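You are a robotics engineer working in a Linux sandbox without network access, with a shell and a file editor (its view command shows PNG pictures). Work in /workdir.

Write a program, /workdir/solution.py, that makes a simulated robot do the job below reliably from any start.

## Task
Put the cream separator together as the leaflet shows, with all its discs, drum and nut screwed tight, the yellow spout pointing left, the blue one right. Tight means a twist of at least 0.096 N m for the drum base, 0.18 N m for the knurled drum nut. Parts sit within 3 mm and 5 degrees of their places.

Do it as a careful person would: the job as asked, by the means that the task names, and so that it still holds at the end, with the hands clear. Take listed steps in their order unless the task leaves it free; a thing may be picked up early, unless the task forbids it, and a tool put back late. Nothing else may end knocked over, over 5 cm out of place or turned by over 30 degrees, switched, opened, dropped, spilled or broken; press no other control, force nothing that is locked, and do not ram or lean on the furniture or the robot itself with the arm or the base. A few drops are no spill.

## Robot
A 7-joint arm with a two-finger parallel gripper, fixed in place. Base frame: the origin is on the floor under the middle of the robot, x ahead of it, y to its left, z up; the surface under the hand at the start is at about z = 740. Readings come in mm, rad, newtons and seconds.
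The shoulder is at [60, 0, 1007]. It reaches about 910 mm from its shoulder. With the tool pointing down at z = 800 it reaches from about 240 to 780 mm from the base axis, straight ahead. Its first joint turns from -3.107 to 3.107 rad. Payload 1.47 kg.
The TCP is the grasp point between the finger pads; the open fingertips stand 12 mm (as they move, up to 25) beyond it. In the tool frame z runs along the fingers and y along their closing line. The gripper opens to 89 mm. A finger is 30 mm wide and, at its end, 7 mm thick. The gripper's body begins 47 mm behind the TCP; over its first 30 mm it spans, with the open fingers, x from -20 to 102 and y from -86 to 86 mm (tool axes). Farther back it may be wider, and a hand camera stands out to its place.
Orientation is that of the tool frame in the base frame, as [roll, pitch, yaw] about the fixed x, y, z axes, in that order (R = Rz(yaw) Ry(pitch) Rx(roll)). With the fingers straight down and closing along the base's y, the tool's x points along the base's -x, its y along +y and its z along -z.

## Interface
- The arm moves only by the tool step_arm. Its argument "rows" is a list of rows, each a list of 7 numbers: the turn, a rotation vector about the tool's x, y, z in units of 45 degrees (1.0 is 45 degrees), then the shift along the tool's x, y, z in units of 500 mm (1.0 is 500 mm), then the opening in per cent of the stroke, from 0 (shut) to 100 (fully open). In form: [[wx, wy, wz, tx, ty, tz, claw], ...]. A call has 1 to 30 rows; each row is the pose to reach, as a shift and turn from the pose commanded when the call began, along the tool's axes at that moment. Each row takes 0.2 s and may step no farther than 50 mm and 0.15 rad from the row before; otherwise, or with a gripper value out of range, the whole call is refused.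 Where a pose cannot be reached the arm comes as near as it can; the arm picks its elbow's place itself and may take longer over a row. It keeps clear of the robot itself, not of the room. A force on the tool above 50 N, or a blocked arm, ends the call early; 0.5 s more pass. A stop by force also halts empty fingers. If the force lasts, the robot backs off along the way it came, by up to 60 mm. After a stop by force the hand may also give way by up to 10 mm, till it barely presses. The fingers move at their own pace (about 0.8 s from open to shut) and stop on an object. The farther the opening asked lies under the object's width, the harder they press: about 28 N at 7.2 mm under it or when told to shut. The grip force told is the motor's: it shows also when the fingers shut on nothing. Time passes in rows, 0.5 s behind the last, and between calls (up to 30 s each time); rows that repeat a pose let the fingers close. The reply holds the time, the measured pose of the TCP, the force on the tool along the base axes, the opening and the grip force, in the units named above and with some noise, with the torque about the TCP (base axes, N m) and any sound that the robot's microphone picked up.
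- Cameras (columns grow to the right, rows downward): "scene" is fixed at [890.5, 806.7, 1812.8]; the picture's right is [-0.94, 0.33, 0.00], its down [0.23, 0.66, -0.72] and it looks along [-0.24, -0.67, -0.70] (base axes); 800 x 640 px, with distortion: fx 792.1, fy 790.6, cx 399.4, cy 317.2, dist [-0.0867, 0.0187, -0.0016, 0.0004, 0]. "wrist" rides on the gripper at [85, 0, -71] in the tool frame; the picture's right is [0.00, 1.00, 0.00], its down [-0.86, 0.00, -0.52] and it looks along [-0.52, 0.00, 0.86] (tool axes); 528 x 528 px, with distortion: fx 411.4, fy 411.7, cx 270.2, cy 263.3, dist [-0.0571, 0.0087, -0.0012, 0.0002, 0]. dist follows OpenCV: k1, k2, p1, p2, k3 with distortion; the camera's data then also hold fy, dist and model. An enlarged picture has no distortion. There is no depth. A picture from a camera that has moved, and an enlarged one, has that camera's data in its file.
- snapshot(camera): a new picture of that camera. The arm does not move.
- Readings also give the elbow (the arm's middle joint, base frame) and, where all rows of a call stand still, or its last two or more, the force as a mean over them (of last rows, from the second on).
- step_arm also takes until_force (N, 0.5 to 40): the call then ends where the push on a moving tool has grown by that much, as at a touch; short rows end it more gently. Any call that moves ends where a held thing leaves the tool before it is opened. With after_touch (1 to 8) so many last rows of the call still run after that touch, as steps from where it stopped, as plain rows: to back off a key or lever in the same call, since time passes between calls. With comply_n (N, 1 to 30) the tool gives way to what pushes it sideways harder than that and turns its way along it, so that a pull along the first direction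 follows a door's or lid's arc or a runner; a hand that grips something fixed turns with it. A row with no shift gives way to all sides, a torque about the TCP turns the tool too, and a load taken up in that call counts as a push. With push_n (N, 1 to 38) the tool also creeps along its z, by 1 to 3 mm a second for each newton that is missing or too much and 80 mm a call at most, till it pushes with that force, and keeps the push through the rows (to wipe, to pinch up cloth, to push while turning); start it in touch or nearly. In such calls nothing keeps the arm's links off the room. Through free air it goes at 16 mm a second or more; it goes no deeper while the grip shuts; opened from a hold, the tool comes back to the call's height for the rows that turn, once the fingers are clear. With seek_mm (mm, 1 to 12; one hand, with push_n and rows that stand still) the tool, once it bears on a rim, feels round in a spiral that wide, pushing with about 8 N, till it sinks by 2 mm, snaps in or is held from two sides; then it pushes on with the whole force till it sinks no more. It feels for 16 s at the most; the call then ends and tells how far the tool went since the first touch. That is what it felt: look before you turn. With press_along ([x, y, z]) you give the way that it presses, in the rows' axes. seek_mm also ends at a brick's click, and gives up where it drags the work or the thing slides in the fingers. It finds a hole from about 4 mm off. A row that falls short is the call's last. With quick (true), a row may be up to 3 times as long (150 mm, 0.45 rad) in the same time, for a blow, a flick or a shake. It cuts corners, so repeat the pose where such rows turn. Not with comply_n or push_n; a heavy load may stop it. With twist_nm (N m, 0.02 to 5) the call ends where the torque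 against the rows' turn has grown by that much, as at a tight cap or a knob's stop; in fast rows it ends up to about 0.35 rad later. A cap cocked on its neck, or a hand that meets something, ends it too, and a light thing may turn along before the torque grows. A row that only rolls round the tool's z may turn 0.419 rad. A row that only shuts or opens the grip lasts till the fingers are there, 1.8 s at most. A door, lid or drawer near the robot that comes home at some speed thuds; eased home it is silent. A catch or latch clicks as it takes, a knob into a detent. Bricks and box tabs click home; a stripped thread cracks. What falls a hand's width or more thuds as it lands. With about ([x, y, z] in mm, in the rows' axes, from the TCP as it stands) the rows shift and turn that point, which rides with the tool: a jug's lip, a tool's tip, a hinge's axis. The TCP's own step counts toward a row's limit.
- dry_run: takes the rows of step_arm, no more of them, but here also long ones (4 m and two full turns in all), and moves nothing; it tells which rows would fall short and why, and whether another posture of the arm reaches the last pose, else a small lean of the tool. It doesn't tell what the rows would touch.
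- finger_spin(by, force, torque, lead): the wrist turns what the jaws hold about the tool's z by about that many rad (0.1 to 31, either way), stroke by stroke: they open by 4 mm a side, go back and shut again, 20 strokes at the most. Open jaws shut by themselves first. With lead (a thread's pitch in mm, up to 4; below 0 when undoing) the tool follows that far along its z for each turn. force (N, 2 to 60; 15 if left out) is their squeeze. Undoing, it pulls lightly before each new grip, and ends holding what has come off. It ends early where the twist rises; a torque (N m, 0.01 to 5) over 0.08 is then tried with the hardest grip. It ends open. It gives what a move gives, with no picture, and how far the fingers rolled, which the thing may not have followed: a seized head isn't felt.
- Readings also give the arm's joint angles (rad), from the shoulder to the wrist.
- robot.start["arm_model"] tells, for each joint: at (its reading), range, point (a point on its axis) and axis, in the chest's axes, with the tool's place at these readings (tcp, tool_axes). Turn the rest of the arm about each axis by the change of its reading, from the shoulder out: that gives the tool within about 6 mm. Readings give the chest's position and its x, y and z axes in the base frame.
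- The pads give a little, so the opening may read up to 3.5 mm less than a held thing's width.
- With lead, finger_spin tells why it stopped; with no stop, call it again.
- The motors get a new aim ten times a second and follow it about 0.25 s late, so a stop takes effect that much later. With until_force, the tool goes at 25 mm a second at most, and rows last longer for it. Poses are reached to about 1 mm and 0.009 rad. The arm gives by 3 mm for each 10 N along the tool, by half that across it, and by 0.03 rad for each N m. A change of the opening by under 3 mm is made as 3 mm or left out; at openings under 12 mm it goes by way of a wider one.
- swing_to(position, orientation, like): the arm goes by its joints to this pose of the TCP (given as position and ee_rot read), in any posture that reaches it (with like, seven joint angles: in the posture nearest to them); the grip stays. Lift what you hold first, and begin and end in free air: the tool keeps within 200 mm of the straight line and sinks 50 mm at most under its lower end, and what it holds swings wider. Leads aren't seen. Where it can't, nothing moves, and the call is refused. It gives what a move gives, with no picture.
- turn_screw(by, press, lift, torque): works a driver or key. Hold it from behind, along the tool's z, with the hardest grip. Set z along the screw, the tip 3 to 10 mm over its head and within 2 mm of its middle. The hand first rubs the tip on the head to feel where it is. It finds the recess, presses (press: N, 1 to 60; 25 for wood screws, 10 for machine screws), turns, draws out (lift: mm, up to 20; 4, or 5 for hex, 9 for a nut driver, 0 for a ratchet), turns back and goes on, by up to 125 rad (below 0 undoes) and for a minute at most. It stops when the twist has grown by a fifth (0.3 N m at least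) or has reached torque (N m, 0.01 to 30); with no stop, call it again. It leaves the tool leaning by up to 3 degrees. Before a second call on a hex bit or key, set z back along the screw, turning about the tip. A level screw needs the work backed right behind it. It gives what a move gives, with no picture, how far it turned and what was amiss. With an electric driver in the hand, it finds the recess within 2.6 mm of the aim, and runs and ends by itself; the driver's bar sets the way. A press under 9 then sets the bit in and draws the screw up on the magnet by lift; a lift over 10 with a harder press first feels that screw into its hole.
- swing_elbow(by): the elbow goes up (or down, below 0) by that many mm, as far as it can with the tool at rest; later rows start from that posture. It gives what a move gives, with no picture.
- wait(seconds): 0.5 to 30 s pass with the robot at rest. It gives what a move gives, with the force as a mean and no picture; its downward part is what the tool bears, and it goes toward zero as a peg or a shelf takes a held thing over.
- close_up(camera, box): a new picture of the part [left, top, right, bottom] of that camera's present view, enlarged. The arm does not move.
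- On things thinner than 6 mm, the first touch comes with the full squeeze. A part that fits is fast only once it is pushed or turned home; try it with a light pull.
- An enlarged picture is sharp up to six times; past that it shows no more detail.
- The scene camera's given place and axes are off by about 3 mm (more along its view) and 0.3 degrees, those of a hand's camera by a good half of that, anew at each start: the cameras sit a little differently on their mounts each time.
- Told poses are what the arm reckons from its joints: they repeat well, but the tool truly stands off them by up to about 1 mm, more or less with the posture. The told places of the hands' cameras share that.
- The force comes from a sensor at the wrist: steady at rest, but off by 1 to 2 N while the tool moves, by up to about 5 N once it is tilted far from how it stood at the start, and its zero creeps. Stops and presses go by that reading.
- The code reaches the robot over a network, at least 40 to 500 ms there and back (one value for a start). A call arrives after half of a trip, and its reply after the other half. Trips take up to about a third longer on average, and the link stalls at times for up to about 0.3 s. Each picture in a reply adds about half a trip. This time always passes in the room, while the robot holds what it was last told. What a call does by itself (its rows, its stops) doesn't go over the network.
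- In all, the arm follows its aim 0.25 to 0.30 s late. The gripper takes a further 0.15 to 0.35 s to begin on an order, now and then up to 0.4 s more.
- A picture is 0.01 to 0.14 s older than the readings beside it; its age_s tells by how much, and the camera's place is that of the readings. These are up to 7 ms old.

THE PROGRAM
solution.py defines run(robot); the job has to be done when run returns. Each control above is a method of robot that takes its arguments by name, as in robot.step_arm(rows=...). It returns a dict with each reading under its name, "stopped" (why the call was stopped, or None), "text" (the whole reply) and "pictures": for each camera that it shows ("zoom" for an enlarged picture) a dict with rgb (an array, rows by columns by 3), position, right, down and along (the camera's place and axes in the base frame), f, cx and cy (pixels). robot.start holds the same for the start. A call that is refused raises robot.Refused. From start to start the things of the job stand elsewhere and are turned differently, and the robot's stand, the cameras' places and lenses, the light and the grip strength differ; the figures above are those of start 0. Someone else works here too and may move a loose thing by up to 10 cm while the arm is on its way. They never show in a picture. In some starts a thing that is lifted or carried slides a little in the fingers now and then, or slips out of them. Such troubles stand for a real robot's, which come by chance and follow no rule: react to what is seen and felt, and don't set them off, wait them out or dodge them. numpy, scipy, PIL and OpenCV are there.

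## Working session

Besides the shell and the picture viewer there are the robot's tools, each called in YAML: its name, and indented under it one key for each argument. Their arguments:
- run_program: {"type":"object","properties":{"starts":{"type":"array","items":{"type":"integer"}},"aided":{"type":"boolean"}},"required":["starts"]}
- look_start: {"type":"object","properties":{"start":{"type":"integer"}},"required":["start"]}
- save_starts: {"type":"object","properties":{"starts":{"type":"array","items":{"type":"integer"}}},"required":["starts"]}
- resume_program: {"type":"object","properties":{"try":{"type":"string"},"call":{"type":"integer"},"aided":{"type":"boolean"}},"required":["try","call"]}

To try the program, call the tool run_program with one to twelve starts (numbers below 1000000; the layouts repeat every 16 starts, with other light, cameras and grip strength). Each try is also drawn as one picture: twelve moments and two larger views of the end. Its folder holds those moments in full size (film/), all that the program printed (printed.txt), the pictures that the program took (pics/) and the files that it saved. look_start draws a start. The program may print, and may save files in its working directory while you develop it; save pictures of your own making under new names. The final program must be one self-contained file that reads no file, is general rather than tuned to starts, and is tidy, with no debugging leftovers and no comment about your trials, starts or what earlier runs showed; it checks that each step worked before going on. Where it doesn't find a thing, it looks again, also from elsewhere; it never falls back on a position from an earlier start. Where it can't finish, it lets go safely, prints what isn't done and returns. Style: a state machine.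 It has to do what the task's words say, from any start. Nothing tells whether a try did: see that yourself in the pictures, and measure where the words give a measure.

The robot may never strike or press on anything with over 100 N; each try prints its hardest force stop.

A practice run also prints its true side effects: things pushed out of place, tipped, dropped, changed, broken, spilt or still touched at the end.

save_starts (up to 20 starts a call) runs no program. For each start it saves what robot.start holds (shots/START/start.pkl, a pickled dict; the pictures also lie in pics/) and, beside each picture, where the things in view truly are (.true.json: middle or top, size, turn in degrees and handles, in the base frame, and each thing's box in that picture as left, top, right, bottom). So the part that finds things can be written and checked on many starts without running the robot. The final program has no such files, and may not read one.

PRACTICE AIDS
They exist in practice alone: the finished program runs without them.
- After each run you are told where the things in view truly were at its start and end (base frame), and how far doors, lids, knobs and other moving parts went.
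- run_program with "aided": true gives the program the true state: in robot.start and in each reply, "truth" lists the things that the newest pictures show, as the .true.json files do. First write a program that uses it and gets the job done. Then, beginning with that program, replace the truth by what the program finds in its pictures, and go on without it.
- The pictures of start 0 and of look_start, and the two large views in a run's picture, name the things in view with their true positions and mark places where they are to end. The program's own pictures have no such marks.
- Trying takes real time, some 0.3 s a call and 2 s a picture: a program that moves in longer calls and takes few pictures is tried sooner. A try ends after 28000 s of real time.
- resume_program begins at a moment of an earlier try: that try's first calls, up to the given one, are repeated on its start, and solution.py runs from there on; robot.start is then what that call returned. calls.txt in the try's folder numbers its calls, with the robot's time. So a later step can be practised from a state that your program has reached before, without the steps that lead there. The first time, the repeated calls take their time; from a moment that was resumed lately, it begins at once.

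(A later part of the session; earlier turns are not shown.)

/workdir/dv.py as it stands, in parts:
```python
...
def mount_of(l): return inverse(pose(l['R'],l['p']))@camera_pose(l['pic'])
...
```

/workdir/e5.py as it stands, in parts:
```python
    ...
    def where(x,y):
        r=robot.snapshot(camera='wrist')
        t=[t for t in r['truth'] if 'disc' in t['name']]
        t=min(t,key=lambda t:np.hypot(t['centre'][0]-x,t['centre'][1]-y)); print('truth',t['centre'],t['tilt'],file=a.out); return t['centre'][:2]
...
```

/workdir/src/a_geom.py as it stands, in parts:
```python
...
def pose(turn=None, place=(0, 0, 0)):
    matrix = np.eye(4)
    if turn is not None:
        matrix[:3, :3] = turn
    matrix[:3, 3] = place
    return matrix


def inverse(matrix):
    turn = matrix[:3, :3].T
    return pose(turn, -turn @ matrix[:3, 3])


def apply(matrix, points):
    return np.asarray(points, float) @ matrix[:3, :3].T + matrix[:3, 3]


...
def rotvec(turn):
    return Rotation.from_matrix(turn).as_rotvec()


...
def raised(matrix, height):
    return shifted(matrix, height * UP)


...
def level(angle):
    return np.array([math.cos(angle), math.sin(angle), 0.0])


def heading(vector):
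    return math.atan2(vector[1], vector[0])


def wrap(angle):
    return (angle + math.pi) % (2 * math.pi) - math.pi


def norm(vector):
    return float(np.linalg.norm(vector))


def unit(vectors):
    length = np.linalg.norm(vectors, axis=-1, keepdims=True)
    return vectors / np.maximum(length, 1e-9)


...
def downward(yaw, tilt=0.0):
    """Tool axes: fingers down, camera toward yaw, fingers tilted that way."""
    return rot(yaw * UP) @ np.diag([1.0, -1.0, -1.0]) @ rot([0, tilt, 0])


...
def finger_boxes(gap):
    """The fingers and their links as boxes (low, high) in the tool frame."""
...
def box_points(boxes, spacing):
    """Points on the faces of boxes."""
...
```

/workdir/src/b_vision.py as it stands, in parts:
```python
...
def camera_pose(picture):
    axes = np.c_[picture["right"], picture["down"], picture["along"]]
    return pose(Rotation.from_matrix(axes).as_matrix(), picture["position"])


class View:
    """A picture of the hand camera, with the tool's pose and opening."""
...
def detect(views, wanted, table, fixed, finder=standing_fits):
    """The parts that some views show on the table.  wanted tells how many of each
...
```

View /workdir/v/a.png

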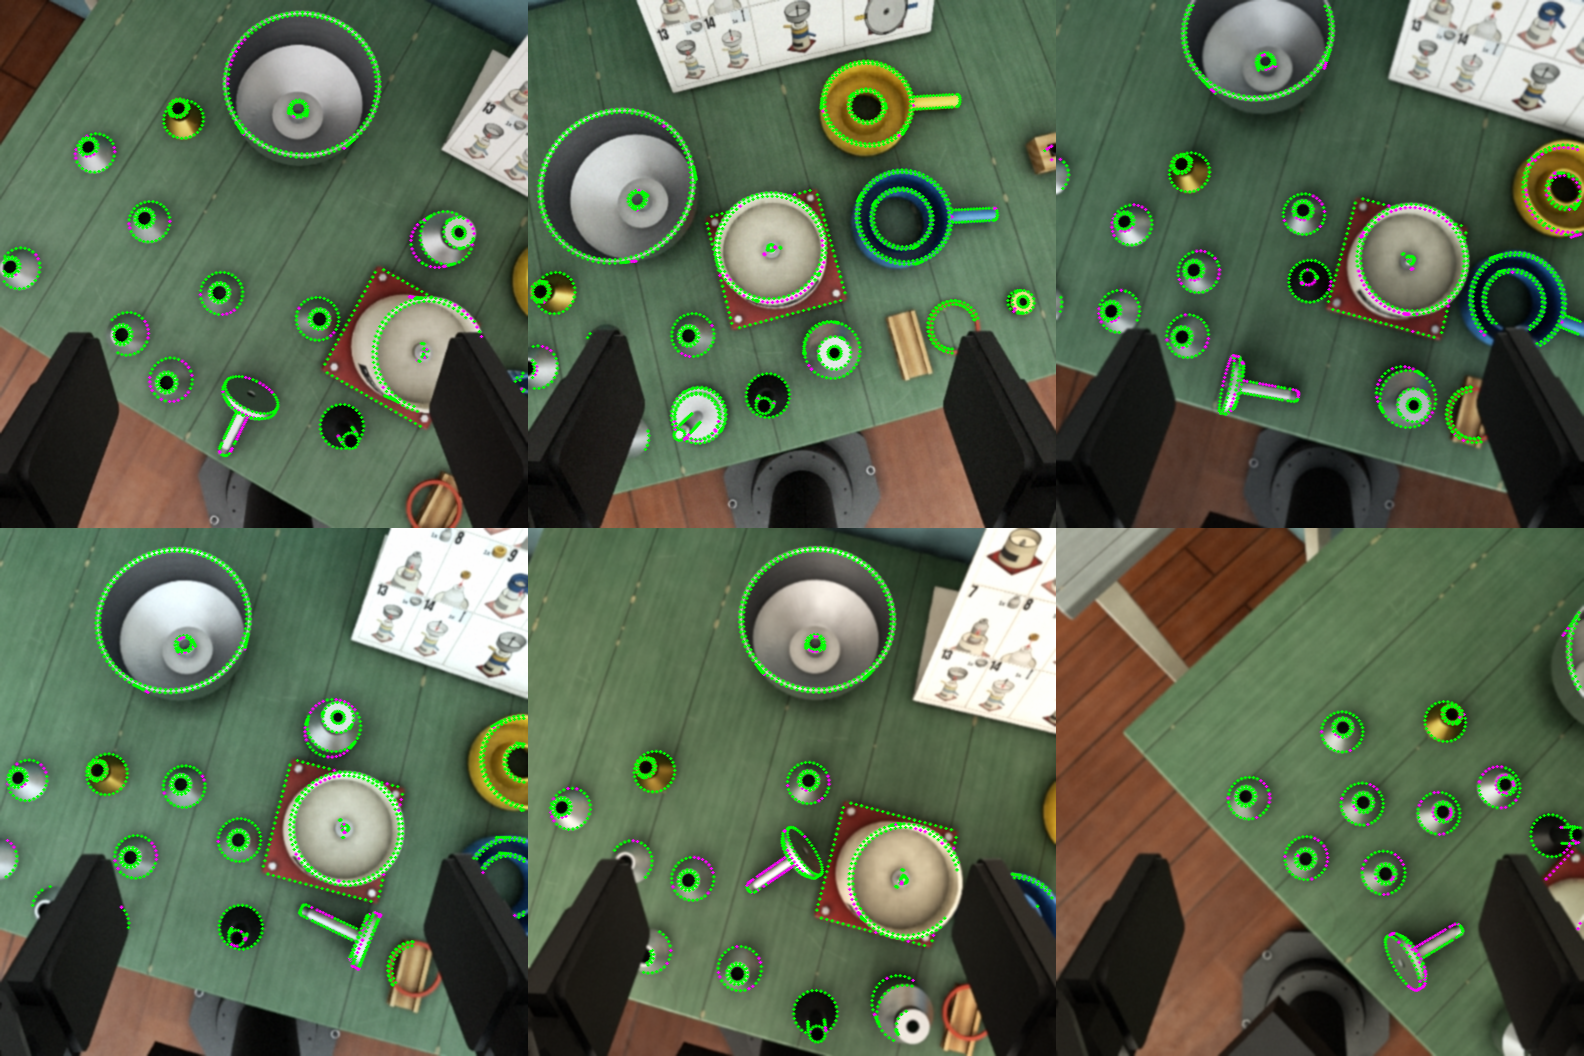

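View /workdir/start0/pics/000_scene.png

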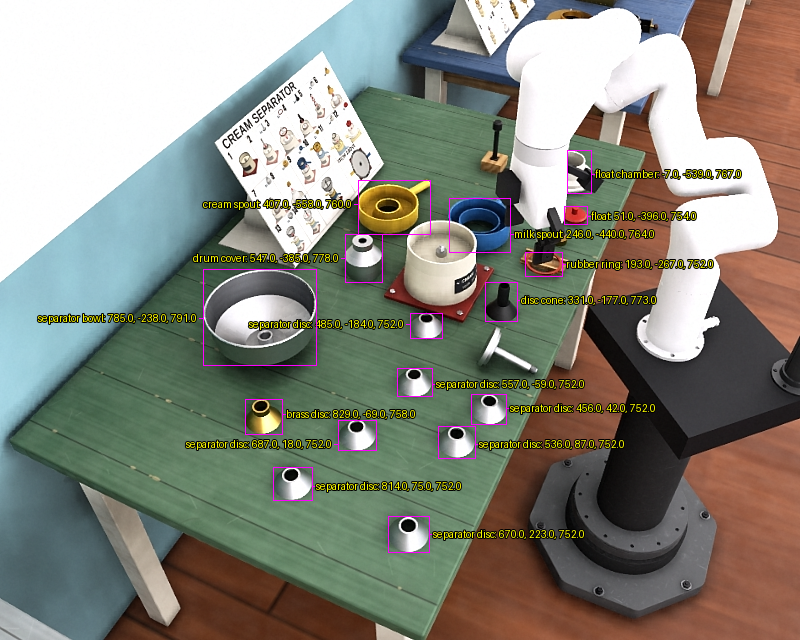

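```bash
cd /workdir && cat base1.py && cat solution.py | tail -40 && ls shots | head -30 && ls runs && ls runs/017_start0 && python3 - <<'E'
import pickle
d=pickle.load(open('/workdir/shots/0/start.pkl','rb'))
for k,v in d.items():
    if k=='pictures':
        for c,p in v.items(): print(c,{a:(b if a!='rgb' else b.shape) for a,b in p.items()})
    elif k=='text': print(k,v[:300])
    else: print(k,str(v)[:1200])
E
```

```text
def tip(g): return -30+math.sqrt(55**2-(g/2-9)**2)
class B(A):
    def __init__(s,robot):
        A.__init__(s,robot); s.cp=s.p.copy(); s.cR=s.R.copy(); s.g=s.gap/0.89; s.out=open('out.txt','w')
    def show(s,tag=''):
        r=s.last
        extra={k:v for k,v in r.items() if not k.startswith('stop') and k not in ('mean force','stopped','text','clock','position','ee_rot','contact_force','ft_torque','finger_gap','finger_force','joint angles','elbow',"joints allow a turn about the tool's z of",'chest position','chest axes','pictures','truth','arm_model')}
        print(tag,'t',r['clock'],'p',s.p,'rot',r['ee_rot'],'F',s.F,'T',r['ft_torque'],'gap',s.gap,r['finger_force'],(r['stopped'] or '')[:60],extra or '',file=s.out,flush=True)
    def sync(s): s.cp=s.p.copy(); s.cR=s.R.copy()
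    def wait(s,t=1.0): s.take(s.r.wait(seconds=t))
    def go(s,p=None,R=None,g=None,step=40,hold=0,**kw):
        R=s.cR if R is None else R; p=s.cp if p is None else np.array(p,float)
        if g is not None: s.g=min(100,g/0.89)
        d=s.cR.T@(p-s.cp); w=Rot.from_matrix(s.cR.T@R).as_rotvec()
        n=min(30-hold,max(1,int(np.ceil(max(np.linalg.norm(d)/step,np.linalg.norm(w)/0.14)))))
        rows=[[*(w*k/n/(np.pi/4)),*(d*k/n/500),min(100,s.g)] for k in range(1,n+1)]
        rows+= [rows[-1]]*hold
        s.take(s.r.step_arm(rows=[[float(x) for x in r] for r in rows],**kw))
        if s.last['stopped'] or 'push_n' in kw or 'comply_n' in kw: s.sync()
        else: s.cp=p.copy(); s.cR=R.copy()
    def exact(s,p,R=None,g=None):
        R=s.cR if R is None else R
        s.go(p,R,g); s.wait(1.0); s.sync(); s.go(p,R,hold=2)
    def rel(s,dz,**kw): s.go(s.cp+[0,0,dz],**kw)
    def swing(s,p,R,like=None):
        A.swing(s,p,R,ik(p,R) if like is None else like); s.wait(0.5); s.sync()
    def spin(s,**kw):
        s.take(s.r.finger_spin(**kw)); s.sync(); s.g=min(100,s.gap/0.89)
    def szoom(s,X,w,tag=''):
        pic=s.r.start['pictures'].get('scene') or s.snap('scene')
        Y=np.array([pic['right'],pic['down'],pic['along']])@(np.array(X)-pic['position']); u,v=Y[:2]/Y[2]*pic['f']+[pic['cx'],pic['cy']]; h=w/2/Y[2]*pic['f']
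        s.zoom([max(0,u-h*1.25),max(0,v-h),min(799,u+h*1.25),min(639,v+h)],'scene',tag)
def corner(P,R,g): return np.array(P)-R[:,2]*(tip(g)+0.9)+R[:,0]*15
def tcp(P,R,g): return np.array(P,float)-R[:,2]*(tip(g)+0.9)
H=np.array([498.4,-10,740])
def truth(a,name,cam='wrist',show=True):
    r=a.r.snapshot(camera=cam); a.log.append(dict(tag=name,pic=r['pictures'][cam],p=a.p.copy(),R=a.R.copy(),gap=a.gap))
    T=[t for t in r['truth'] if t['name']==name]
    for t in T:
        if show: print('  truth',name,t['centre'],t['tilt'],t['yaw'],t['foot_top_z'],file=a.out,flush=True)
    return T
def near(a,name,xy,cam='wrist'):
    T=truth(a,name,cam,False); t=min(T,key=lambda t:np.hypot(t['centre'][0]-xy[0],t['centre'][1]-xy[1]))
    print('  truth',name,t['centre'],t['tilt'],t['foot_top_z'],file=a.out,flush=True); return np.array(t['centre'][:2]+[740.])
def pick(a,name,xy,z,w,yaw=0,off=(0,0,0),op=None,top=300,R=None):
    R=down(yaw) if R is None else R; P=np.array([*xy,740.]); off=np.array(off,float)
    a.go(a.cp*[1,1,0]+[0,0,max(a.cp[2],740+top)]); a.go(tcp(P+off+[0,0,top],R,w),R,g=op or min(89,w+20))
    if name: P=near(a,name,xy)
    a.exact(tcp(P+off+[0,0,z+45],R,w)); truth(a,'-')
    a.go(tcp(P+off+[0,0,z],R,w),step=10,until_force=4); a.show('at'); a.wait(.5); a.go(g=0); a.wait(.5); a.show('shut'); a.rel(20,step=10); a.wait(.5); a.show('up'); a.rel(top-z-20)
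    if name: near(a,name,P)
def place(a,name,z,w,fall,yaw=0,off=(0,0,0),R=None,op=None,f=6,**kw):
    R=down(yaw) if R is None else R; p=tcp(H+off+[0,0,z],R,w)
    a.go(p*[1,1,0]+[0,0,max(a.cp[2],p[2]+fall)],R); a.exact(p+[0,0,fall]); truth(a,'-')
    if name: near(a,name,H)
    a.rel(-fall-6,step=5,until_force=f,**kw); a.show('touch %.1f'%(a.p[2]-p[2]))
    if name: near(a,name,H)
    if op is not False:
        a.go(g=op or min(89,w+12),hold=2); a.rel(70); a.szoom(H+[0,0,z-20],220)
        if name: near(a,name,H)
def corner(P,R,g): return np.array(P)-R[:,2]*(tip(g)+0.9)+R[:,0]*15
def tcp(P,R,g): return np.array(P,float)-R[:,2]*(tip(g)+0.9)
H=np.array([498.4,-10,740])
def truth(a,name,cam='wrist',show=True):
    r=a.r.snapshot(camera=cam); a.log.append(dict(tag=name,pic=r['pictures'][cam],p=a.p.copy(),R=a.R.copy(),gap=a.gap))
    T=[t for t in r['truth'] if t['name']==name]
    for t in T:
        if show: print('  truth',name,t['centre'],t['tilt'],t['yaw'],t['foot_top_z'],file=a.out,flush=True)
    return T
def near(a,name,xy,cam='wrist'):
    T=truth(a,name,cam,False); t=min(T,key=lambda t:np.hypot(t['centre'][0]-xy[0],t['centre'][1]-xy[1]))
    print('  truth',name,t['centre'],t['tilt'],t['foot_top_z'],file=a.out,flush=True); return np.array(t['centre'][:2]+[740.])
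def pick(a,name,xy,z,w,yaw=0,off=(0,0,0),op=None,top=300,R=None):
    R=down(yaw) if R is None else R; P=np.array([*xy,740.]); off=np.array(off,float)
    a.go(a.cp*[1,1,0]+[0,0,max(a.cp[2],740+top)]); a.go(tcp(P+off+[0,0,top],R,w),R,g=op or min(89,w+20))
    if name: P=near(a,name,xy)
    a.exact(tcp(P+off+[0,0,z+45],R,w)); truth(a,'-')
    a.go(tcp(P+off+[0,0,z],R,w),step=10,until_force=4); a.show('at'); a.wait(.5); a.go(g=0); a.wait(.5); a.show('shut'); a.rel(20,step=10); a.wait(.5); a.show('up'); a.rel(top-z-20)
    if name: near(a,name,P)
def place(a,name,z,w,fall,yaw=0,off=(0,0,0),R=None,op=None,f=6,**kw):
    R=down(yaw) if R is None else R; p=tcp(H+off+[0,0,z],R,w)
    a.go(p*[1,1,0]+[0,0,max(a.cp[2],p[2]+fall)],R); a.exact(p+[0,0,fall]); truth(a,'-')
    if name: near(a,name,H)
    a.rel(-fall-6,step=5,until_force=f,**kw); a.show('touch %.1f'%(a.p[2]-p[2]))
    if name: near(a,name,H)
    if op is not False:
        a.go(g=op or min(89,w+12),hold=2); a.rel(70); a.szoom(H+[0,0,z-20],220)
        if name: near(a,name,H)
def run(robot):
    a=B(robot)
    def pose(az):
        R=down(az,0.66); return np.array([60+470*math.cos(az),470*math.sin(az),1340])-R@CAM,R
    A_=np.radians([-75,-45,-15,15,45,75]); az0=math.atan2(a.p[1],a.p[0]-60)
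    if az0>0: A_=A_[::-1]
    p,R=pose(A_[0]); a.swing(p,R); a.show('swing'); out=[]
    for az in A_:
        p,R=pose(az); a.go(p,R,g=89,step=50,hold=2); a.show('view')
        r=robot.snapshot(camera='wrist'); pic=r['pictures']['wrist']
        out.append(dict(pic=pic,p=a.p,R=a.R,gap=a.gap,truth=r['truth'],q=a.q))
    pickle.dump(out,open('log.pkl','wb'))
0
1
10
11
12
13
14
15
2
3
4
5
6
7
8
9
002_start0
003_start5
004_start5
005_start5
006_start5
007_start5
008_start5
009_start5
010_start5
011_start5
012_start5
013_start5
014_start5
015_start5
016_start5
017_start0
017_start1
017_start2
017_start3
017_start6
017_start9
calls.txt
film
film.png
log.pkl
out.txt
pics
printed.txt
solution.py
stopped None
text clock: 0.0
position: [391.7, -14.3, 1062.9]
ee_rot: [3.138, 0.0, -3.14]
contact_force: [0.0, 0.0, 0.0]
ft_torque: [0.0, 0.0, 0.0]
finger_gap: 88.8
finger_force: 0.1
joint angles: [1.422, -1.077, -0.838, 2.164, -0.733, 1.792, -2.403]
elbow: [63.1, -244.1, 1177.1]
chest position: [0.0, -0.0, 1006.8]
c
clock 0.0
position [391.7, -14.3, 1062.9]
ee_rot [3.138, 0.0, -3.14]
contact_force [0.0, 0.0, 0.0]
ft_torque [0.0, 0.0, 0.0]
finger_gap 88.8
finger_force 0.1
joint angles [1.422, -1.077, -0.838, 2.164, -0.733, 1.792, -2.403]
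elbow [63.1, -244.1, 1177.1]
chest position [0.0, -0.0, 1006.8]
chest axes [[1.0, 0.0, 0.0], [0.0, 1.0, 0.0], [0.0, 0.0, 1.0]]
scene {'position': array([ 890.5,  806.7, 1812.8]), 'right': array([-0.9429,  0.3331,  0.    ]), 'down': array([ 0.2328,  0.6591, -0.7151]), 'along': array([-0.2382, -0.6742, -0.6991]), 'f': 792.1, 'cx': 399.4, 'cy': 317.2, 'fy': 790.6, 'dist': array([-0.0867,  0.0187, -0.0016,  0.0004,  0.    ]), 'model': 'radial', 'age_s': 0.081, 'rgb': (640, 800, 3)}
wrist {'position': array([ 306.7,  -14. , 1132.6]), 'right': array([-0.0016,  1.    ,  0.0044]), 'down': array([ 0.8559, -0.0009,  0.5172]), 'along': array([ 0.5172,  0.0046, -0.8559]), 'f': 411.4, 'cx': 270.2, 'cy': 263.3, 'fy': 411.7, 'dist': array([-0.0571,  0.0087, -0.0012,  0.0002,  0.    ]), 'model': 'radial', 'age_s': 0.054, 'rgb': (528, 528, 3)}
arm_model {'at': [1.42332, -1.07617, -0.83793, 2.16403, -0.73304, 1.79298, -2.40314], 'range': [[-3.05433, 3.05433], [-2.02458, 2.05949], [-3.05433, 3.05433], [-0.05236, 3.15905], [-3.05433, 3.05433], [-1.65806, 3.10669], [-3.05433, 3.05433]], 'point': [[60.0, 0.0, 0.0], [60.0, 0.0, 0.0], [22.1, -255.1, 139.1], [63.1, -244.3, 170.0], [335.5, -66.5, 302.3], [335.5, -66.5, 302.3], [391.7, -15.0, 205.5]], 'axis': [[0.0, 0.0, 1.0], [-0.9891, 0.147, 0.0], [-0.1294, -0.8706, 0.4747], [-0.6098, 0.4474, 0.6542], [0.7206, 0.6566, 0.2227], [-0.6739, 0.7388, 0.0025], [0.0001, 0.0035, -1.0]], 'slides': [False, False, False, False, False, False, False], 'tcp': [391.7, -14.4, 55.7], 'tool_axes': [[-1.0, -0.0011, -0.0001], [-0.0011, 1.0, 0.0035], [0.0001, 0.0035, -1.0]]}
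```

```bash
cd /workdir && grep -rh -i "dry\|fall short" runs/*/printed.txt runs/*/out.txt | cut -c1-400 | sort | uniq | head -12; echo; grep -rh -i "twist\|rolled" runs/*/printed.txt runs/*/out.txt | cut -c1-600 | head -5; head -5 runs/016_start5/calls.txt | cut -c1-200; python3 - <<'E'
import json,glob,numpy as np,pickle
print(np.__version__)
for n in range(16):
    d=pickle.load(open(f'/workdir/shots/{n}/start.pkl','rb'))
    T=[]
    for f in glob.glob(f'/workdir/shots/{n}/pics/*.true.json')+glob.glob(f'/workdir/shots/{n}/*.true.json'):
        j=json.load(open(f)); T+= j if isinstance(j,list) else j.get('things',[])
    if n==0: print(T[0]); print(sorted({t['name'] for t in T}))
    z=[t.get('foot_top_z') for t in T if 'disc' in t['name']][:1]
    print(n,d['position'],d['chest position'],z,[(t['name'],np.round(t['centre']).tolist()) for t in T if 'nut' in t['name'] or 'hous' in t['name'] or 'leaf' in t['name']][:2])
E
```

```text
{'stopped': None, 'text': "would fall short: row 1 (row 1: the arm would meet the robot's body; short by 88.0 mm and 0.0 rad; no clear posture reaches the last pose from here)", 'would fall short': "row 1 (row 1: the arm would meet the robot's body; short by 88.0 mm and 0.0 rad; no clear posture reaches the last pose from here)", 'pictures': {}}
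{'stopped': None, 'text': 'would fall short: row 1 (row 1: joint 7 at its end (1 is at the shoulder); short by 325.0 mm and 0.0 rad; no clear posture reaches the last pose from here)', 'would fall short': 'row 1 (row 1: joint 7 at its end (1 is at the shoulder); short by 325.0 mm and 0.0 rad; no clear posture reaches the last pose from here)', 'pictures': {}}

spin -14.4 t 34.6 p [498.1  -9.3 925.9] rot [-3.14, 0.0, 0.002] F [-0.1 -0.1 -0.2] T [0.03, -0.01, -0.01] gap 0.0 20.3 the jaws are shut, and hold nothing {'fingers rolled': 0.0, 'strokes': 0}
fingers rolled: 0.0
spin -14.4 t 36.9 p [498.1  -9.2 925.9] rot [-3.14, 0.0, 0.004] F [-0.2 -0.2 -0.2] T [0.05, -0.02, -0.02] gap 0.0 21.1 the jaws are shut, and hold nothing {'fingers rolled': 0.0, 'strokes': 0}
fingers rolled: 0.0
spin -14.4 t 39.3 p [498.1  -9.3 925.9] rot [-3.14, 0.0, 0.002] F [-0.3 -0.3 -0.1] T [0.07, -0.04, -0.01] gap 0.0 20.5 the jaws are shut, and hold nothing {'fingers rolled': 0.0, 'strokes': 0}
1 3.9 s swing_to
2 5.0 s wait
3 7.0 s step_arm
4 7.2 s snapshot
5 8.1 s step_arm
2.3.5
{'name': 'rubber ring', 'centre': [193.0, -267.0, 752.0], 'size': [76.0, 76.0, 4.0], 'yaw': -135.0, 'tilt': 0, 'foot_top_z': [750.0, 754.0]}
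['brass disc', 'cream spout', 'disc cone', 'drum cover', 'float', 'float chamber', 'milk spout', 'rubber ring', 'separator bowl', 'separator disc']
0 [391.7, -14.3, 1062.9] [0.0, -0.0, 1006.8] [[740.0, 806.0]] []
1 [266.4, -378.3, 1121.2] [0.1, -0.0, 1007.0] [[740.0, 806.0]] []
2 [345.7, -326.8, 1088.3] [-0.0, -0.1, 1007.1] [[740.0, 806.0]] []
3 [465.3, 2.7, 1072.8] [-0.0, 0.0, 1006.9] [[740.0, 806.0]] []
4 [372.0, -8.7, 1089.6] [0.3, 0.0, 1007.0] [[740.0, 806.0]] []
5 [389.9, 32.8, 1120.5] [0.1, -0.0, 1007.1] [[740.0, 806.0]] []
6 [365.1, -341.5, 1110.2] [-0.1, 0.0, 1007.1] [[740.0, 806.0]] []
7 [339.9, 140.1, 1098.8] [0.1, 0.0, 1006.9] [[740.0, 806.0]] []
8 [402.1, 339.4, 1109.0] [0.1, 0.0, 1006.9] [[740.0, 806.0]] []
9 [411.7, 313.0, 1112.6] [0.0, -0.0, 1007.0] [[740.0, 806.0]] []
10 [402.5, 228.4, 1048.5] [0.1, 0.0, 1007.0] [[740.0, 806.0]] []
11 [425.8, -53.0, 1113.5] [0.3, 0.1, 1007.1] [[740.0, 806.0]] []
12 [389.2, 161.5, 1091.3] [-0.1, -0.1, 1007.1] [[740.0, 806.0]] []
13 [427.9, -33.6, 1120.9] [-0.0, -0.0, 1007.1] [[740.0, 806.0]] []
14 [382.9, 82.7, 1064.0] [-0.0, -0.0, 1007.1] [[740.0, 806.0]] []
15 [419.2, -144.0, 1039.9] [-0.0, -0.0, 1007.2] [[740.0, 806.0]] []
```

```bash
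cd /workdir && grep -h "spin" runs/01[235]*/out.txt | cut -c1-330 | tail -8; cat > t14.py <<'E'
exec(open('dv.py').read())
for n in (0,1,2,3,6,9):
    L=pickle.load(open(f'runs/017_start{n}/log.pkl','rb')); M=mount_of(L[0])
    V=[View(l['pic'],M,pose(),l['gap']) for l in L]
    H=detect(V,{HOUSING:1},740,[])[0][1]
    az=heading(H[:3,3]-[60,0,0]); y=heading(H[:3,0])
    print(n,H[:2,3],'az %.0f'%np.degrees(az),'off %.0f'%np.degrees(wrap(4*(y-az))/4),L[0]['q'],L[3]['q'])
E
python3 t14.py; ls pics | head -40
```

```text
spin -3.4 t 593.6 p [498.2  -9.9 954.9] rot [3.126, 0.003, -2.627] F [-0.6 -0.5 -0.3] T [0.08, -0.09, 0.0] gap 50.6 0.0  {'fingers rolled': 18.326, 'strokes': 7}
spin -3.2 t 659.4 p [498.6  -9.2 951.7] rot [3.131, 0.005, -2.628] F [-0.2 -0.7 -0.2] T [0.11, -0.02, 0.0] gap 50.6 0.2  {'fingers rolled': 15.708, 'strokes': 6}
spin -1.0 t 706.4 p [497.9  -9.8 950.7] rot [-3.119, -0.005, -0.037] F [-0.4 -0.2  0.1] T [0.04, -0.06, -0.02] gap 50.6 0.0 the twist at the wrist rose to the torque asked for {'fingers rolled': 6.318, 'strokes': 5}
0 [ 417.12 -288.24] az -39 off -6 [-1.27 -0.53 -0.03  2.05 -0.02  0.97  0.02] [-0.44 -0.61  0.46  2.02  0.47  1.04 -0.34]
1 [ 597.99 -109.1 ] az -11 off 12 [-1.26 -0.53 -0.03  2.05 -0.03  0.96  0.02] [-0.43 -0.62  0.46  2.03  0.46  1.04 -0.33]
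2 [601.26  39.49] az 4 off -4 [-1.27 -0.53 -0.03  2.05 -0.02  0.96  0.01] [-0.43 -0.62  0.45  2.03  0.46  1.05 -0.34]
3 [548.35  41.91] az 5 off -4 [ 1.29 -0.53  0.01  2.05  0.02  0.96 -0.01] [ 0.47 -0.63 -0.47  2.04 -0.48  1.04  0.35]
6 [499.81  -9.63] az -1 off 1 [-1.27 -0.53 -0.03  2.05 -0.03  0.96  0.02] [-0.42 -0.62  0.44  2.03  0.46  1.04 -0.33]
9 [549.8  -12.37] az -1 off -0 [ 1.32 -0.54 -0.01  2.06  0.    0.95  0.  ] [ 0.47 -0.64 -0.48  2.04 -0.49  1.05  0.36]
```

```bash
cd /workdir && ls runs/017_start0/pics | head -8; cat runs/017_start0/pics/*wrist.json | head -c 700; echo; cat o.sh mont.py; cat runs/017_start0/calls.txt | head -5
cat > src/c_arm.py <<'E'


# ---------------------------------------------------------------- the arm

SHOULDER = np.array([60.0, 0.0, 1007.0])
TABLE = 740.0
BALL = unit(box_points([((-1, -1, -1), (1, 1, 0))], 0.4))


class Setback(Exception):
    """A step did not work and has to be tried again."""


def tool_pose(readings):
    return pose(Rotation.from_euler("xyz", readings["ee_rot"]).as_matrix(), readings["position"])


def azimuth(point):
    return heading(point - SHOULDER)


def around(radius, way, height):
    """A point at a radius and azimuth from the first joint."""
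    return SHOULDER * [1, 1, 0] + radius * level(way) + height * UP


def bearing(tool):
    """A tool pose as radius, azimuth, height, swivel from that azimuth, and tilt vector."""
    way, yaw = azimuth(tool[:3, 3]), heading(tool[:3, 1]) + math.pi / 2
    return np.r_[norm(tool[:2, 3] - SHOULDER[:2]), way, tool[2, 3], wrap(yaw - way),
                 rotvec(downward(yaw).T @ tool[:3, :3])]


def from_bearing(values):
    return pose(downward(values[1] + values[3]) @ rot(values[4:]), around(*values[:3]))


def headroom(tool):
    """How far the tool can rise before the arm is stretched out."""
    lifts = np.arange(-300, 600, 5.0)
    behind = tool[:3, 3] - 247 * tool[:3, 2] - SHOULDER + lifts[:, None] * UP
    along = behind @ tool[:3, 2]
    across = np.linalg.norm(np.cross(behind, tool[:3, 2]), axis=1)
    return lifts[np.hypot(along, across - 76) < 638].max(initial=lifts[0])


def paced(leg, stride):
    """Poses along a leg, a row apart, that start and stop gently."""
    steps = [inverse(one) @ other for one, other in zip(leg, leg[1:])]
    turns = [rotvec(step[:3, :3]) for step in steps]
    effort = np.cumsum([0] + [max(norm(step[:3, 3]) / stride, norm(turn) / 0.13, 1e-6)
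                              for step, turn in zip(steps, turns)])
    if effort[-1] < 0.05:
        return [leg[-1]]
    counts = np.arange(1, int(effort[-1]) + 4)
    speeds = np.minimum(3, np.minimum(counts, counts[::-1]))
    poses = []
    for mark in np.interp(np.cumsum(speeds) / speeds.sum() * effort[-1], effort, range(len(leg))):
        index = min(int(mark), len(steps) - 1)
        share = mark - index
        poses.append(leg[index] @ pose(rot(turns[index] * share), steps[index][:3, 3] * share))
    return poses


class Linkage:
    """The arm's joints: what they reach, and where the links then are."""

    def __init__(self, start):
        model = start["arm_model"]
        self.angles = np.array(model["at"])
        self.low, self.high = np.array(model["range"]).T
        self.points = np.array(model["point"]) + start["chest position"]
        self.axes = unit(np.array(model["axis"]))
        self.tool = tool_pose(start)

    def forward(self, joints):
        """The tool's pose, and a point and the direction of each joint's axis."""
        frame, points, axes = pose(), [], []
        for point, axis, angle in zip(self.points, self.axes, joints - self.angles):
            points.append(apply(frame, point))
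            axes.append(frame[:3, :3] @ axis)
            turn = rot(axis * angle)
            frame = frame @ pose(turn, point - turn @ point)
        return frame @ self.tool, np.array(points), np.array(axes)

    def solve(self, tool, joints=None):
        """Joint angles for a pose with the elbow up, and whether they reach it."""
        if joints is None:
            _, way, _, swivel = bearing(tool)[:4]
            joints = np.array([way, 0.2, 0, 1.6, 0, 1.3, -swivel])
        ease = np.array([1, 1, 0.2, 1, 1, 1, 1])
        for _ in range(25):
            reached, points, axes = self.forward(joints)
            error = np.r_[(tool[:3, 3] - reached[:3, 3]) / 300,
                          rotvec(tool[:3, :3] @ reached[:3, :3].T)]
            if norm(error) < 0.004:
                return joints, True
            rates = np.vstack([np.cross(axes, reached[:3, 3] - points).T / 300, axes.T]) * ease
            step = rates.T @ np.linalg.solve(rates @ rates.T + 1e-3 * np.eye(6), error) * ease
            joints = np.clip(joints + step * min(1, 0.4 / np.abs(step).max()), self.low, self.high)
        return joints, False

    def links(self, joints):
        """Points on the underside of the wrist and forearm."""
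        tool, points, _ = self.forward(joints)
        elbow, wrist = points[3], points[5]
        balls = [(apply(tool, [0, 0, -250]), 50), (wrist, 68),
                 *((middle, 55) for middle in np.linspace(wrist, elbow, 6)[1:4])]
        return np.vstack([middle + radius * BALL for middle, radius in balls])


class Arm:
    """Moves the tool through poses, works the fingers and takes pictures."""

    def __init__(self, robot):
        self.robot = robot
        self.linkage = Linkage(robot.start)
        self.read(robot.start)
        self.opening = self.gap
        self.mount = inverse(self.tool) @ camera_pose(robot.start["pictures"]["wrist"])
        self.correction = pose()

    def read(self, reply):
        """Takes in the readings; returns why the call was stopped, if it was."""
        self.tool = tool_pose(reply)
        self.joints = np.array(reply["joint angles"])
        self.gap = reply["finger_gap"]
        return reply["stopped"] or ""

    def look(self):
        picture = self.robot.snapshot(camera="wrist")["pictures"]["wrist"]
        view = View(picture, self.mount, self.correction, self.gap)
        self.tool = view.tool
        return view

    def rows(self, poses):
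        rows, turn = [], np.zeros(3)
        for target in poses:
            step = inverse(self.tool) @ target
            least = rotvec(step[:3, :3])
            turn = min((least, least - 2 * math.pi * unit(least)),
                       key=lambda option: norm(option - turn))
            rows.append([*turn / (math.pi / 4), *step[:3, 3] / 500,
                         min(100, 100 * self.opening / STROKE)])
        return np.array(rows).tolist()

    def step(self, poses, **options):
        """One call through some poses; tells whether it ended at a touch."""
        stopped = self.read(self.robot.step_arm(rows=self.rows(poses), **options))
        touched = "until_force" in options and "force" in stopped
        if stopped and not touched:
            raise Setback(stopped)
        return touched

    def reaches(self, legs):
        """Whether the arm can follow some legs from where it is."""
        poses = [target for leg in legs for target in leg[1:]]
        picks = np.unique(np.linspace(0, len(poses) - 1, 30).round().astype(int))
        try:
            reply = self.robot.dry_run(rows=self.rows([poses[pick] for pick in picks]))
        except self.robot.Refused:
            return False
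        return not reply.get("would fall short")

    def follow(self, legs, stride=42.0):
        """Runs along legs, each a list of poses, and comes to rest."""
        poses = [target for leg in legs for target in paced(leg, stride)]
        poses += poses[-1:]
        while poses:
            count = 1
            while count < min(30, len(poses)) and norm(
                    rotvec(self.tool[:3, :3].T @ poses[count][:3, :3])) < 2.4:
                count += 1
            self.step(poses[:count])
            miss = inverse(self.tool) @ poses[count - 1]
            poses = poses[count:]
            if norm(miss[:3, 3]) > 20 or norm(rotvec(miss[:3, :3])) > 0.1:
                raise Setback("the arm fell short of its aim")
            if poses:
                poses[:1] = paced([self.tool, poses[0]], stride)

    def move(self, target, stride=42.0):
        self.follow([[self.tool, target]], stride)

    def settle(self, target):
        """Goes to a pose nearby and takes out what error is left."""
        for _ in range(3):
            miss = inverse(self.tool) @ target
            if norm(miss[:3, 3]) < 0.3 and norm(rotvec(miss[:3, :3])) < 0.004:
                return
            self.step(paced([self.tool, target], 20.0) + [target] * 2)

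    def lower(self, height, force, stride=5.0, **options):
        """Lowers the tool to a height, unless it touches first; tells whether it did."""
        drop = self.tool[2, 3] - height
        count = int(np.clip(drop / stride + 1, 1, 30))
        return self.step([raised(self.tool, -drop * (row + 1) / count) for row in range(count)],
                         until_force=force, **options)

    def grip(self, opening):
        self.opening = opening
        self.step([self.tool] * 3)

    def spin(self, **options):
        """Turns what is between the fingers; tells whether the twist was reached."""
        stopped = self.read(self.robot.finger_spin(**options))
        self.opening = self.gap
        return "torque asked" in stopped

    def swing(self, tool):
        """Goes to a pose in free air by the joints, ending with the elbow up."""
        self.read(self.robot.swing_to(
            position=tool[:3, 3].tolist(), like=self.linkage.solve(tool)[0].tolist(),
            orientation=Rotation.from_matrix(tool[:3, :3]).as_euler("xyz").tolist()))


# ---------------------------------------------------------------- keeping clear

def tool_points(gap):
    """Points on the hand and its fingers, in the tool frame."""
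    return np.vstack([HAND_POINTS, box_points(finger_boxes(gap), 6.0)])


def arch(heights):
    """The lowest line over some heights that sags nowhere."""
    heights = np.array(heights)
    for _ in range(len(heights) ** 2):
        heights[1:-1] = np.maximum(heights[1:-1], (heights[:-2] + heights[2:]) / 2)
    return heights


class Room:
    """What stands on the table, as maps of heights grown by several margins."""

    CELL, HALF = 2.5, 1100.0
    CROWDING = {26: 0.0, 16: 0.5, 9: 1.5, 4: 4.0}

    def __init__(self, linkage, things, backdrop=None):
        """backdrop: a pose beyond which, along its x, the leaflet and the wall may rise."""
        self.linkage = linkage
        ticks = np.arange(-self.HALF, self.HALF, self.CELL, dtype=np.float32)
        heights = np.zeros((len(ticks), len(ticks)), np.float32)
        if backdrop is not None:
            heights += np.maximum(0, 1.5 * np.add.outer(
                *((ticks - backdrop[k, 3]) * backdrop[k, 0] for k in (0, 1))))
        for shape, place in things:
            points = apply(place, shape.cloud)
            np.maximum.at(heights, self.cells(points), points[:, 2] - TABLE)
        self.maps = {}
        for margin in self.CROWDING:
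            size = 2 * round(margin / self.CELL) + 1
            grown = cv2.dilate(heights, cv2.getStructuringElement(cv2.MORPH_ELLIPSE, (size, size)))
            self.maps[margin] = np.where(grown > 0, TABLE + grown + 0.7 * margin, -np.inf)

    def cells(self, points):
        inside = np.clip(points[:, :2] + self.HALF, 0, 2 * self.HALF - self.CELL)
        return tuple((inside / self.CELL).round().astype(int).T)

    def lift(self, points, margin):
        """How far some points must rise to clear everything by a margin."""
        return float((self.maps[margin][self.cells(points)] - points[:, 2]).max())

    def strain(self, tool, carried):
        """How awkward a pose is for the arm and the points that the tool carries."""
        if headroom(tool) < 30 or abs(bearing(tool)[3]) > 2.75:
            return math.inf
        joints, reached = self.linkage.solve(tool)
        links = self.linkage.links(joints)
        if not reached or min(links[:, 2].min(), apply(tool, HAND_POINTS)[:, 2].min()) < TABLE + 12:
            return math.inf
        points = np.vstack([apply(tool, carried), links])
        crowding = min((cost for margin, cost in self.CROWDING.items()
                        if self.lift(points, margin) <= 0), default=math.inf)
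        elbow, twist, bend, swivel = joints[3:]
        return (crowding + 0.3 * abs(twist) + 0.3 * abs(swivel) + 6 * max(0, abs(swivel) - 2.5)
                + 5 * max(0, 0.55 - bend) + 5 * max(0, elbow - 2.6) + 3 * max(0, 1.0 - elbow))

    def route(self, start, goal, carried):
        """Legs that go up, over everything and down to a goal; None if there is no way."""
        first, last = bearing(start), bearing(goal)
        drawn_in = [np.r_[min(end[0], 540), end[1:]] for end in (first, last)]
        for corners in ([first, last], [first, *drawn_in, last]):
            track, gone = [first], [0.0]
            for one, other in zip(corners, corners[1:]):
                change = np.abs(other - one)
                length = max(math.hypot(change[0], change[1] * max(one[0], other[0])),
                             200 * (change[3] + norm(change[4:])))
                count = int(length / 25) + 2
                track += list(np.linspace(one, other, count)[1:])
                gone += list(np.linspace(0, length, count)[1:] + gone[-1])
            gone = np.array(gone)
            floors = TABLE + np.minimum(145, 1.5 * np.minimum(gone, gone[-1] - gone))
            poses = self.overhead([from_bearing(values) for values in track], floors, carried)
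            if poses:
                return [[start, poses[0]], poses, [poses[-1], goal]]
        return None

    def overhead(self, poses, floors, carried):
        """The poses raised till they clear things and floors, as far as the arm reaches."""
        joints, wanted, needed = None, [], []
        for tool, floor in zip(poses, floors):
            joints = self.linkage.solve(tool, joints)[0]
            points = np.vstack([apply(tool, carried), self.linkage.links(joints)])
            lowest = points[:, 2].min()
            wanted.append(max(0, self.lift(points, 26), floor - lowest))
            needed.append(max(self.lift(points, 9), TABLE - lowest))
        heights = np.array([tool[2, 3] for tool in poses])
        lifts = np.minimum(arch(heights + wanted) - heights, [headroom(tool) for tool in poses])
        if (lifts < needed).any():
            return None
        return [raised(tool, lift) for tool, lift in zip(poses, lifts)]
E
```

```text
000_scene.json
000_scene.png
000_wrist.json
000_wrist.png
005_wrist.json
005_wrist.png
007_wrist.json
007_wrist.png
{"position": [306.7, -14.0, 1132.6], "right": [-0.0016, 1.0, 0.0044], "down": [0.8559, -0.0009, 0.5172], "along": [0.5172, 0.0046, -0.8559], "f": 411.4, "cx": 270.2, "cy": 263.3, "fy": 411.7, "dist": [-0.0571, 0.0087, -0.0012, 0.0002, 0], "model": "radial", "age_s": 0.054}{"position": [181.5, -454.0, 1339.4], "right": [-0.9669, -0.255, -0.0053], "down": [-0.2529, 0.9611, -0.1109], "along": [0.0334, -0.1059, -0.9938], "f": 411.4, "cx": 270.2, "cy": 263.3, "fy": 411.7, "dist": [-0.0571, 0.0087, -0.0012, 0.0002, 0], "model": "radial", "age_s": 0.041}{"position": [393.4, -333.4, 1340.2], "right": [-0.7119, -0.7023, -0.0025], "down": [-0.6976, 0.7075, -0.1132], "along": [0.0813, -0.0788, -0.9936]
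cat runs/$1*/out.txt | sed 's/rot \[[^]]*\]//; s/separator //; s/stopped in row \([0-9]*\): the force on the tool.*/FORCE\1/' | cut -c1-${2:-170}
import sys, cv2, numpy as np
def mont(files, out, cols, scale=1.0):
    ims=[cv2.imread(f) for f in files]
    ims=[cv2.resize(i,None,fx=scale,fy=scale,interpolation=cv2.INTER_AREA) if scale!=1 else i for i in ims]
    h=max(i.shape[0] for i in ims); w=max(i.shape[1] for i in ims)
    rows=(len(ims)+cols-1)//cols
    M=np.zeros((rows*h,cols*w,3),np.uint8)
    for k,i in enumerate(ims):
        y,x=(k//cols)*h,(k%cols)*w
        M[y:y+i.shape[0],x:x+i.shape[1]]=i
        lab='/'.join(files[k].split('/')[-3:]).replace('/pics','').replace('.png','')[-28:]
        cv2.putText(M,lab,(x+3,y+14),0,0.45,(0,0,0),3); cv2.putText(M,lab,(x+3,y+14),0,0.45,(0,255,255),1)
    cv2.imwrite(out,M)
if __name__=='__main__':
    mont(sys.argv[4:],sys.argv[1],int(sys.argv[2]),float(sys.argv[3]))
1 3.9 s swing_to
2 5.1 s wait
3 6.5 s step_arm
4 6.7 s snapshot
5 8.9 s step_arm
```

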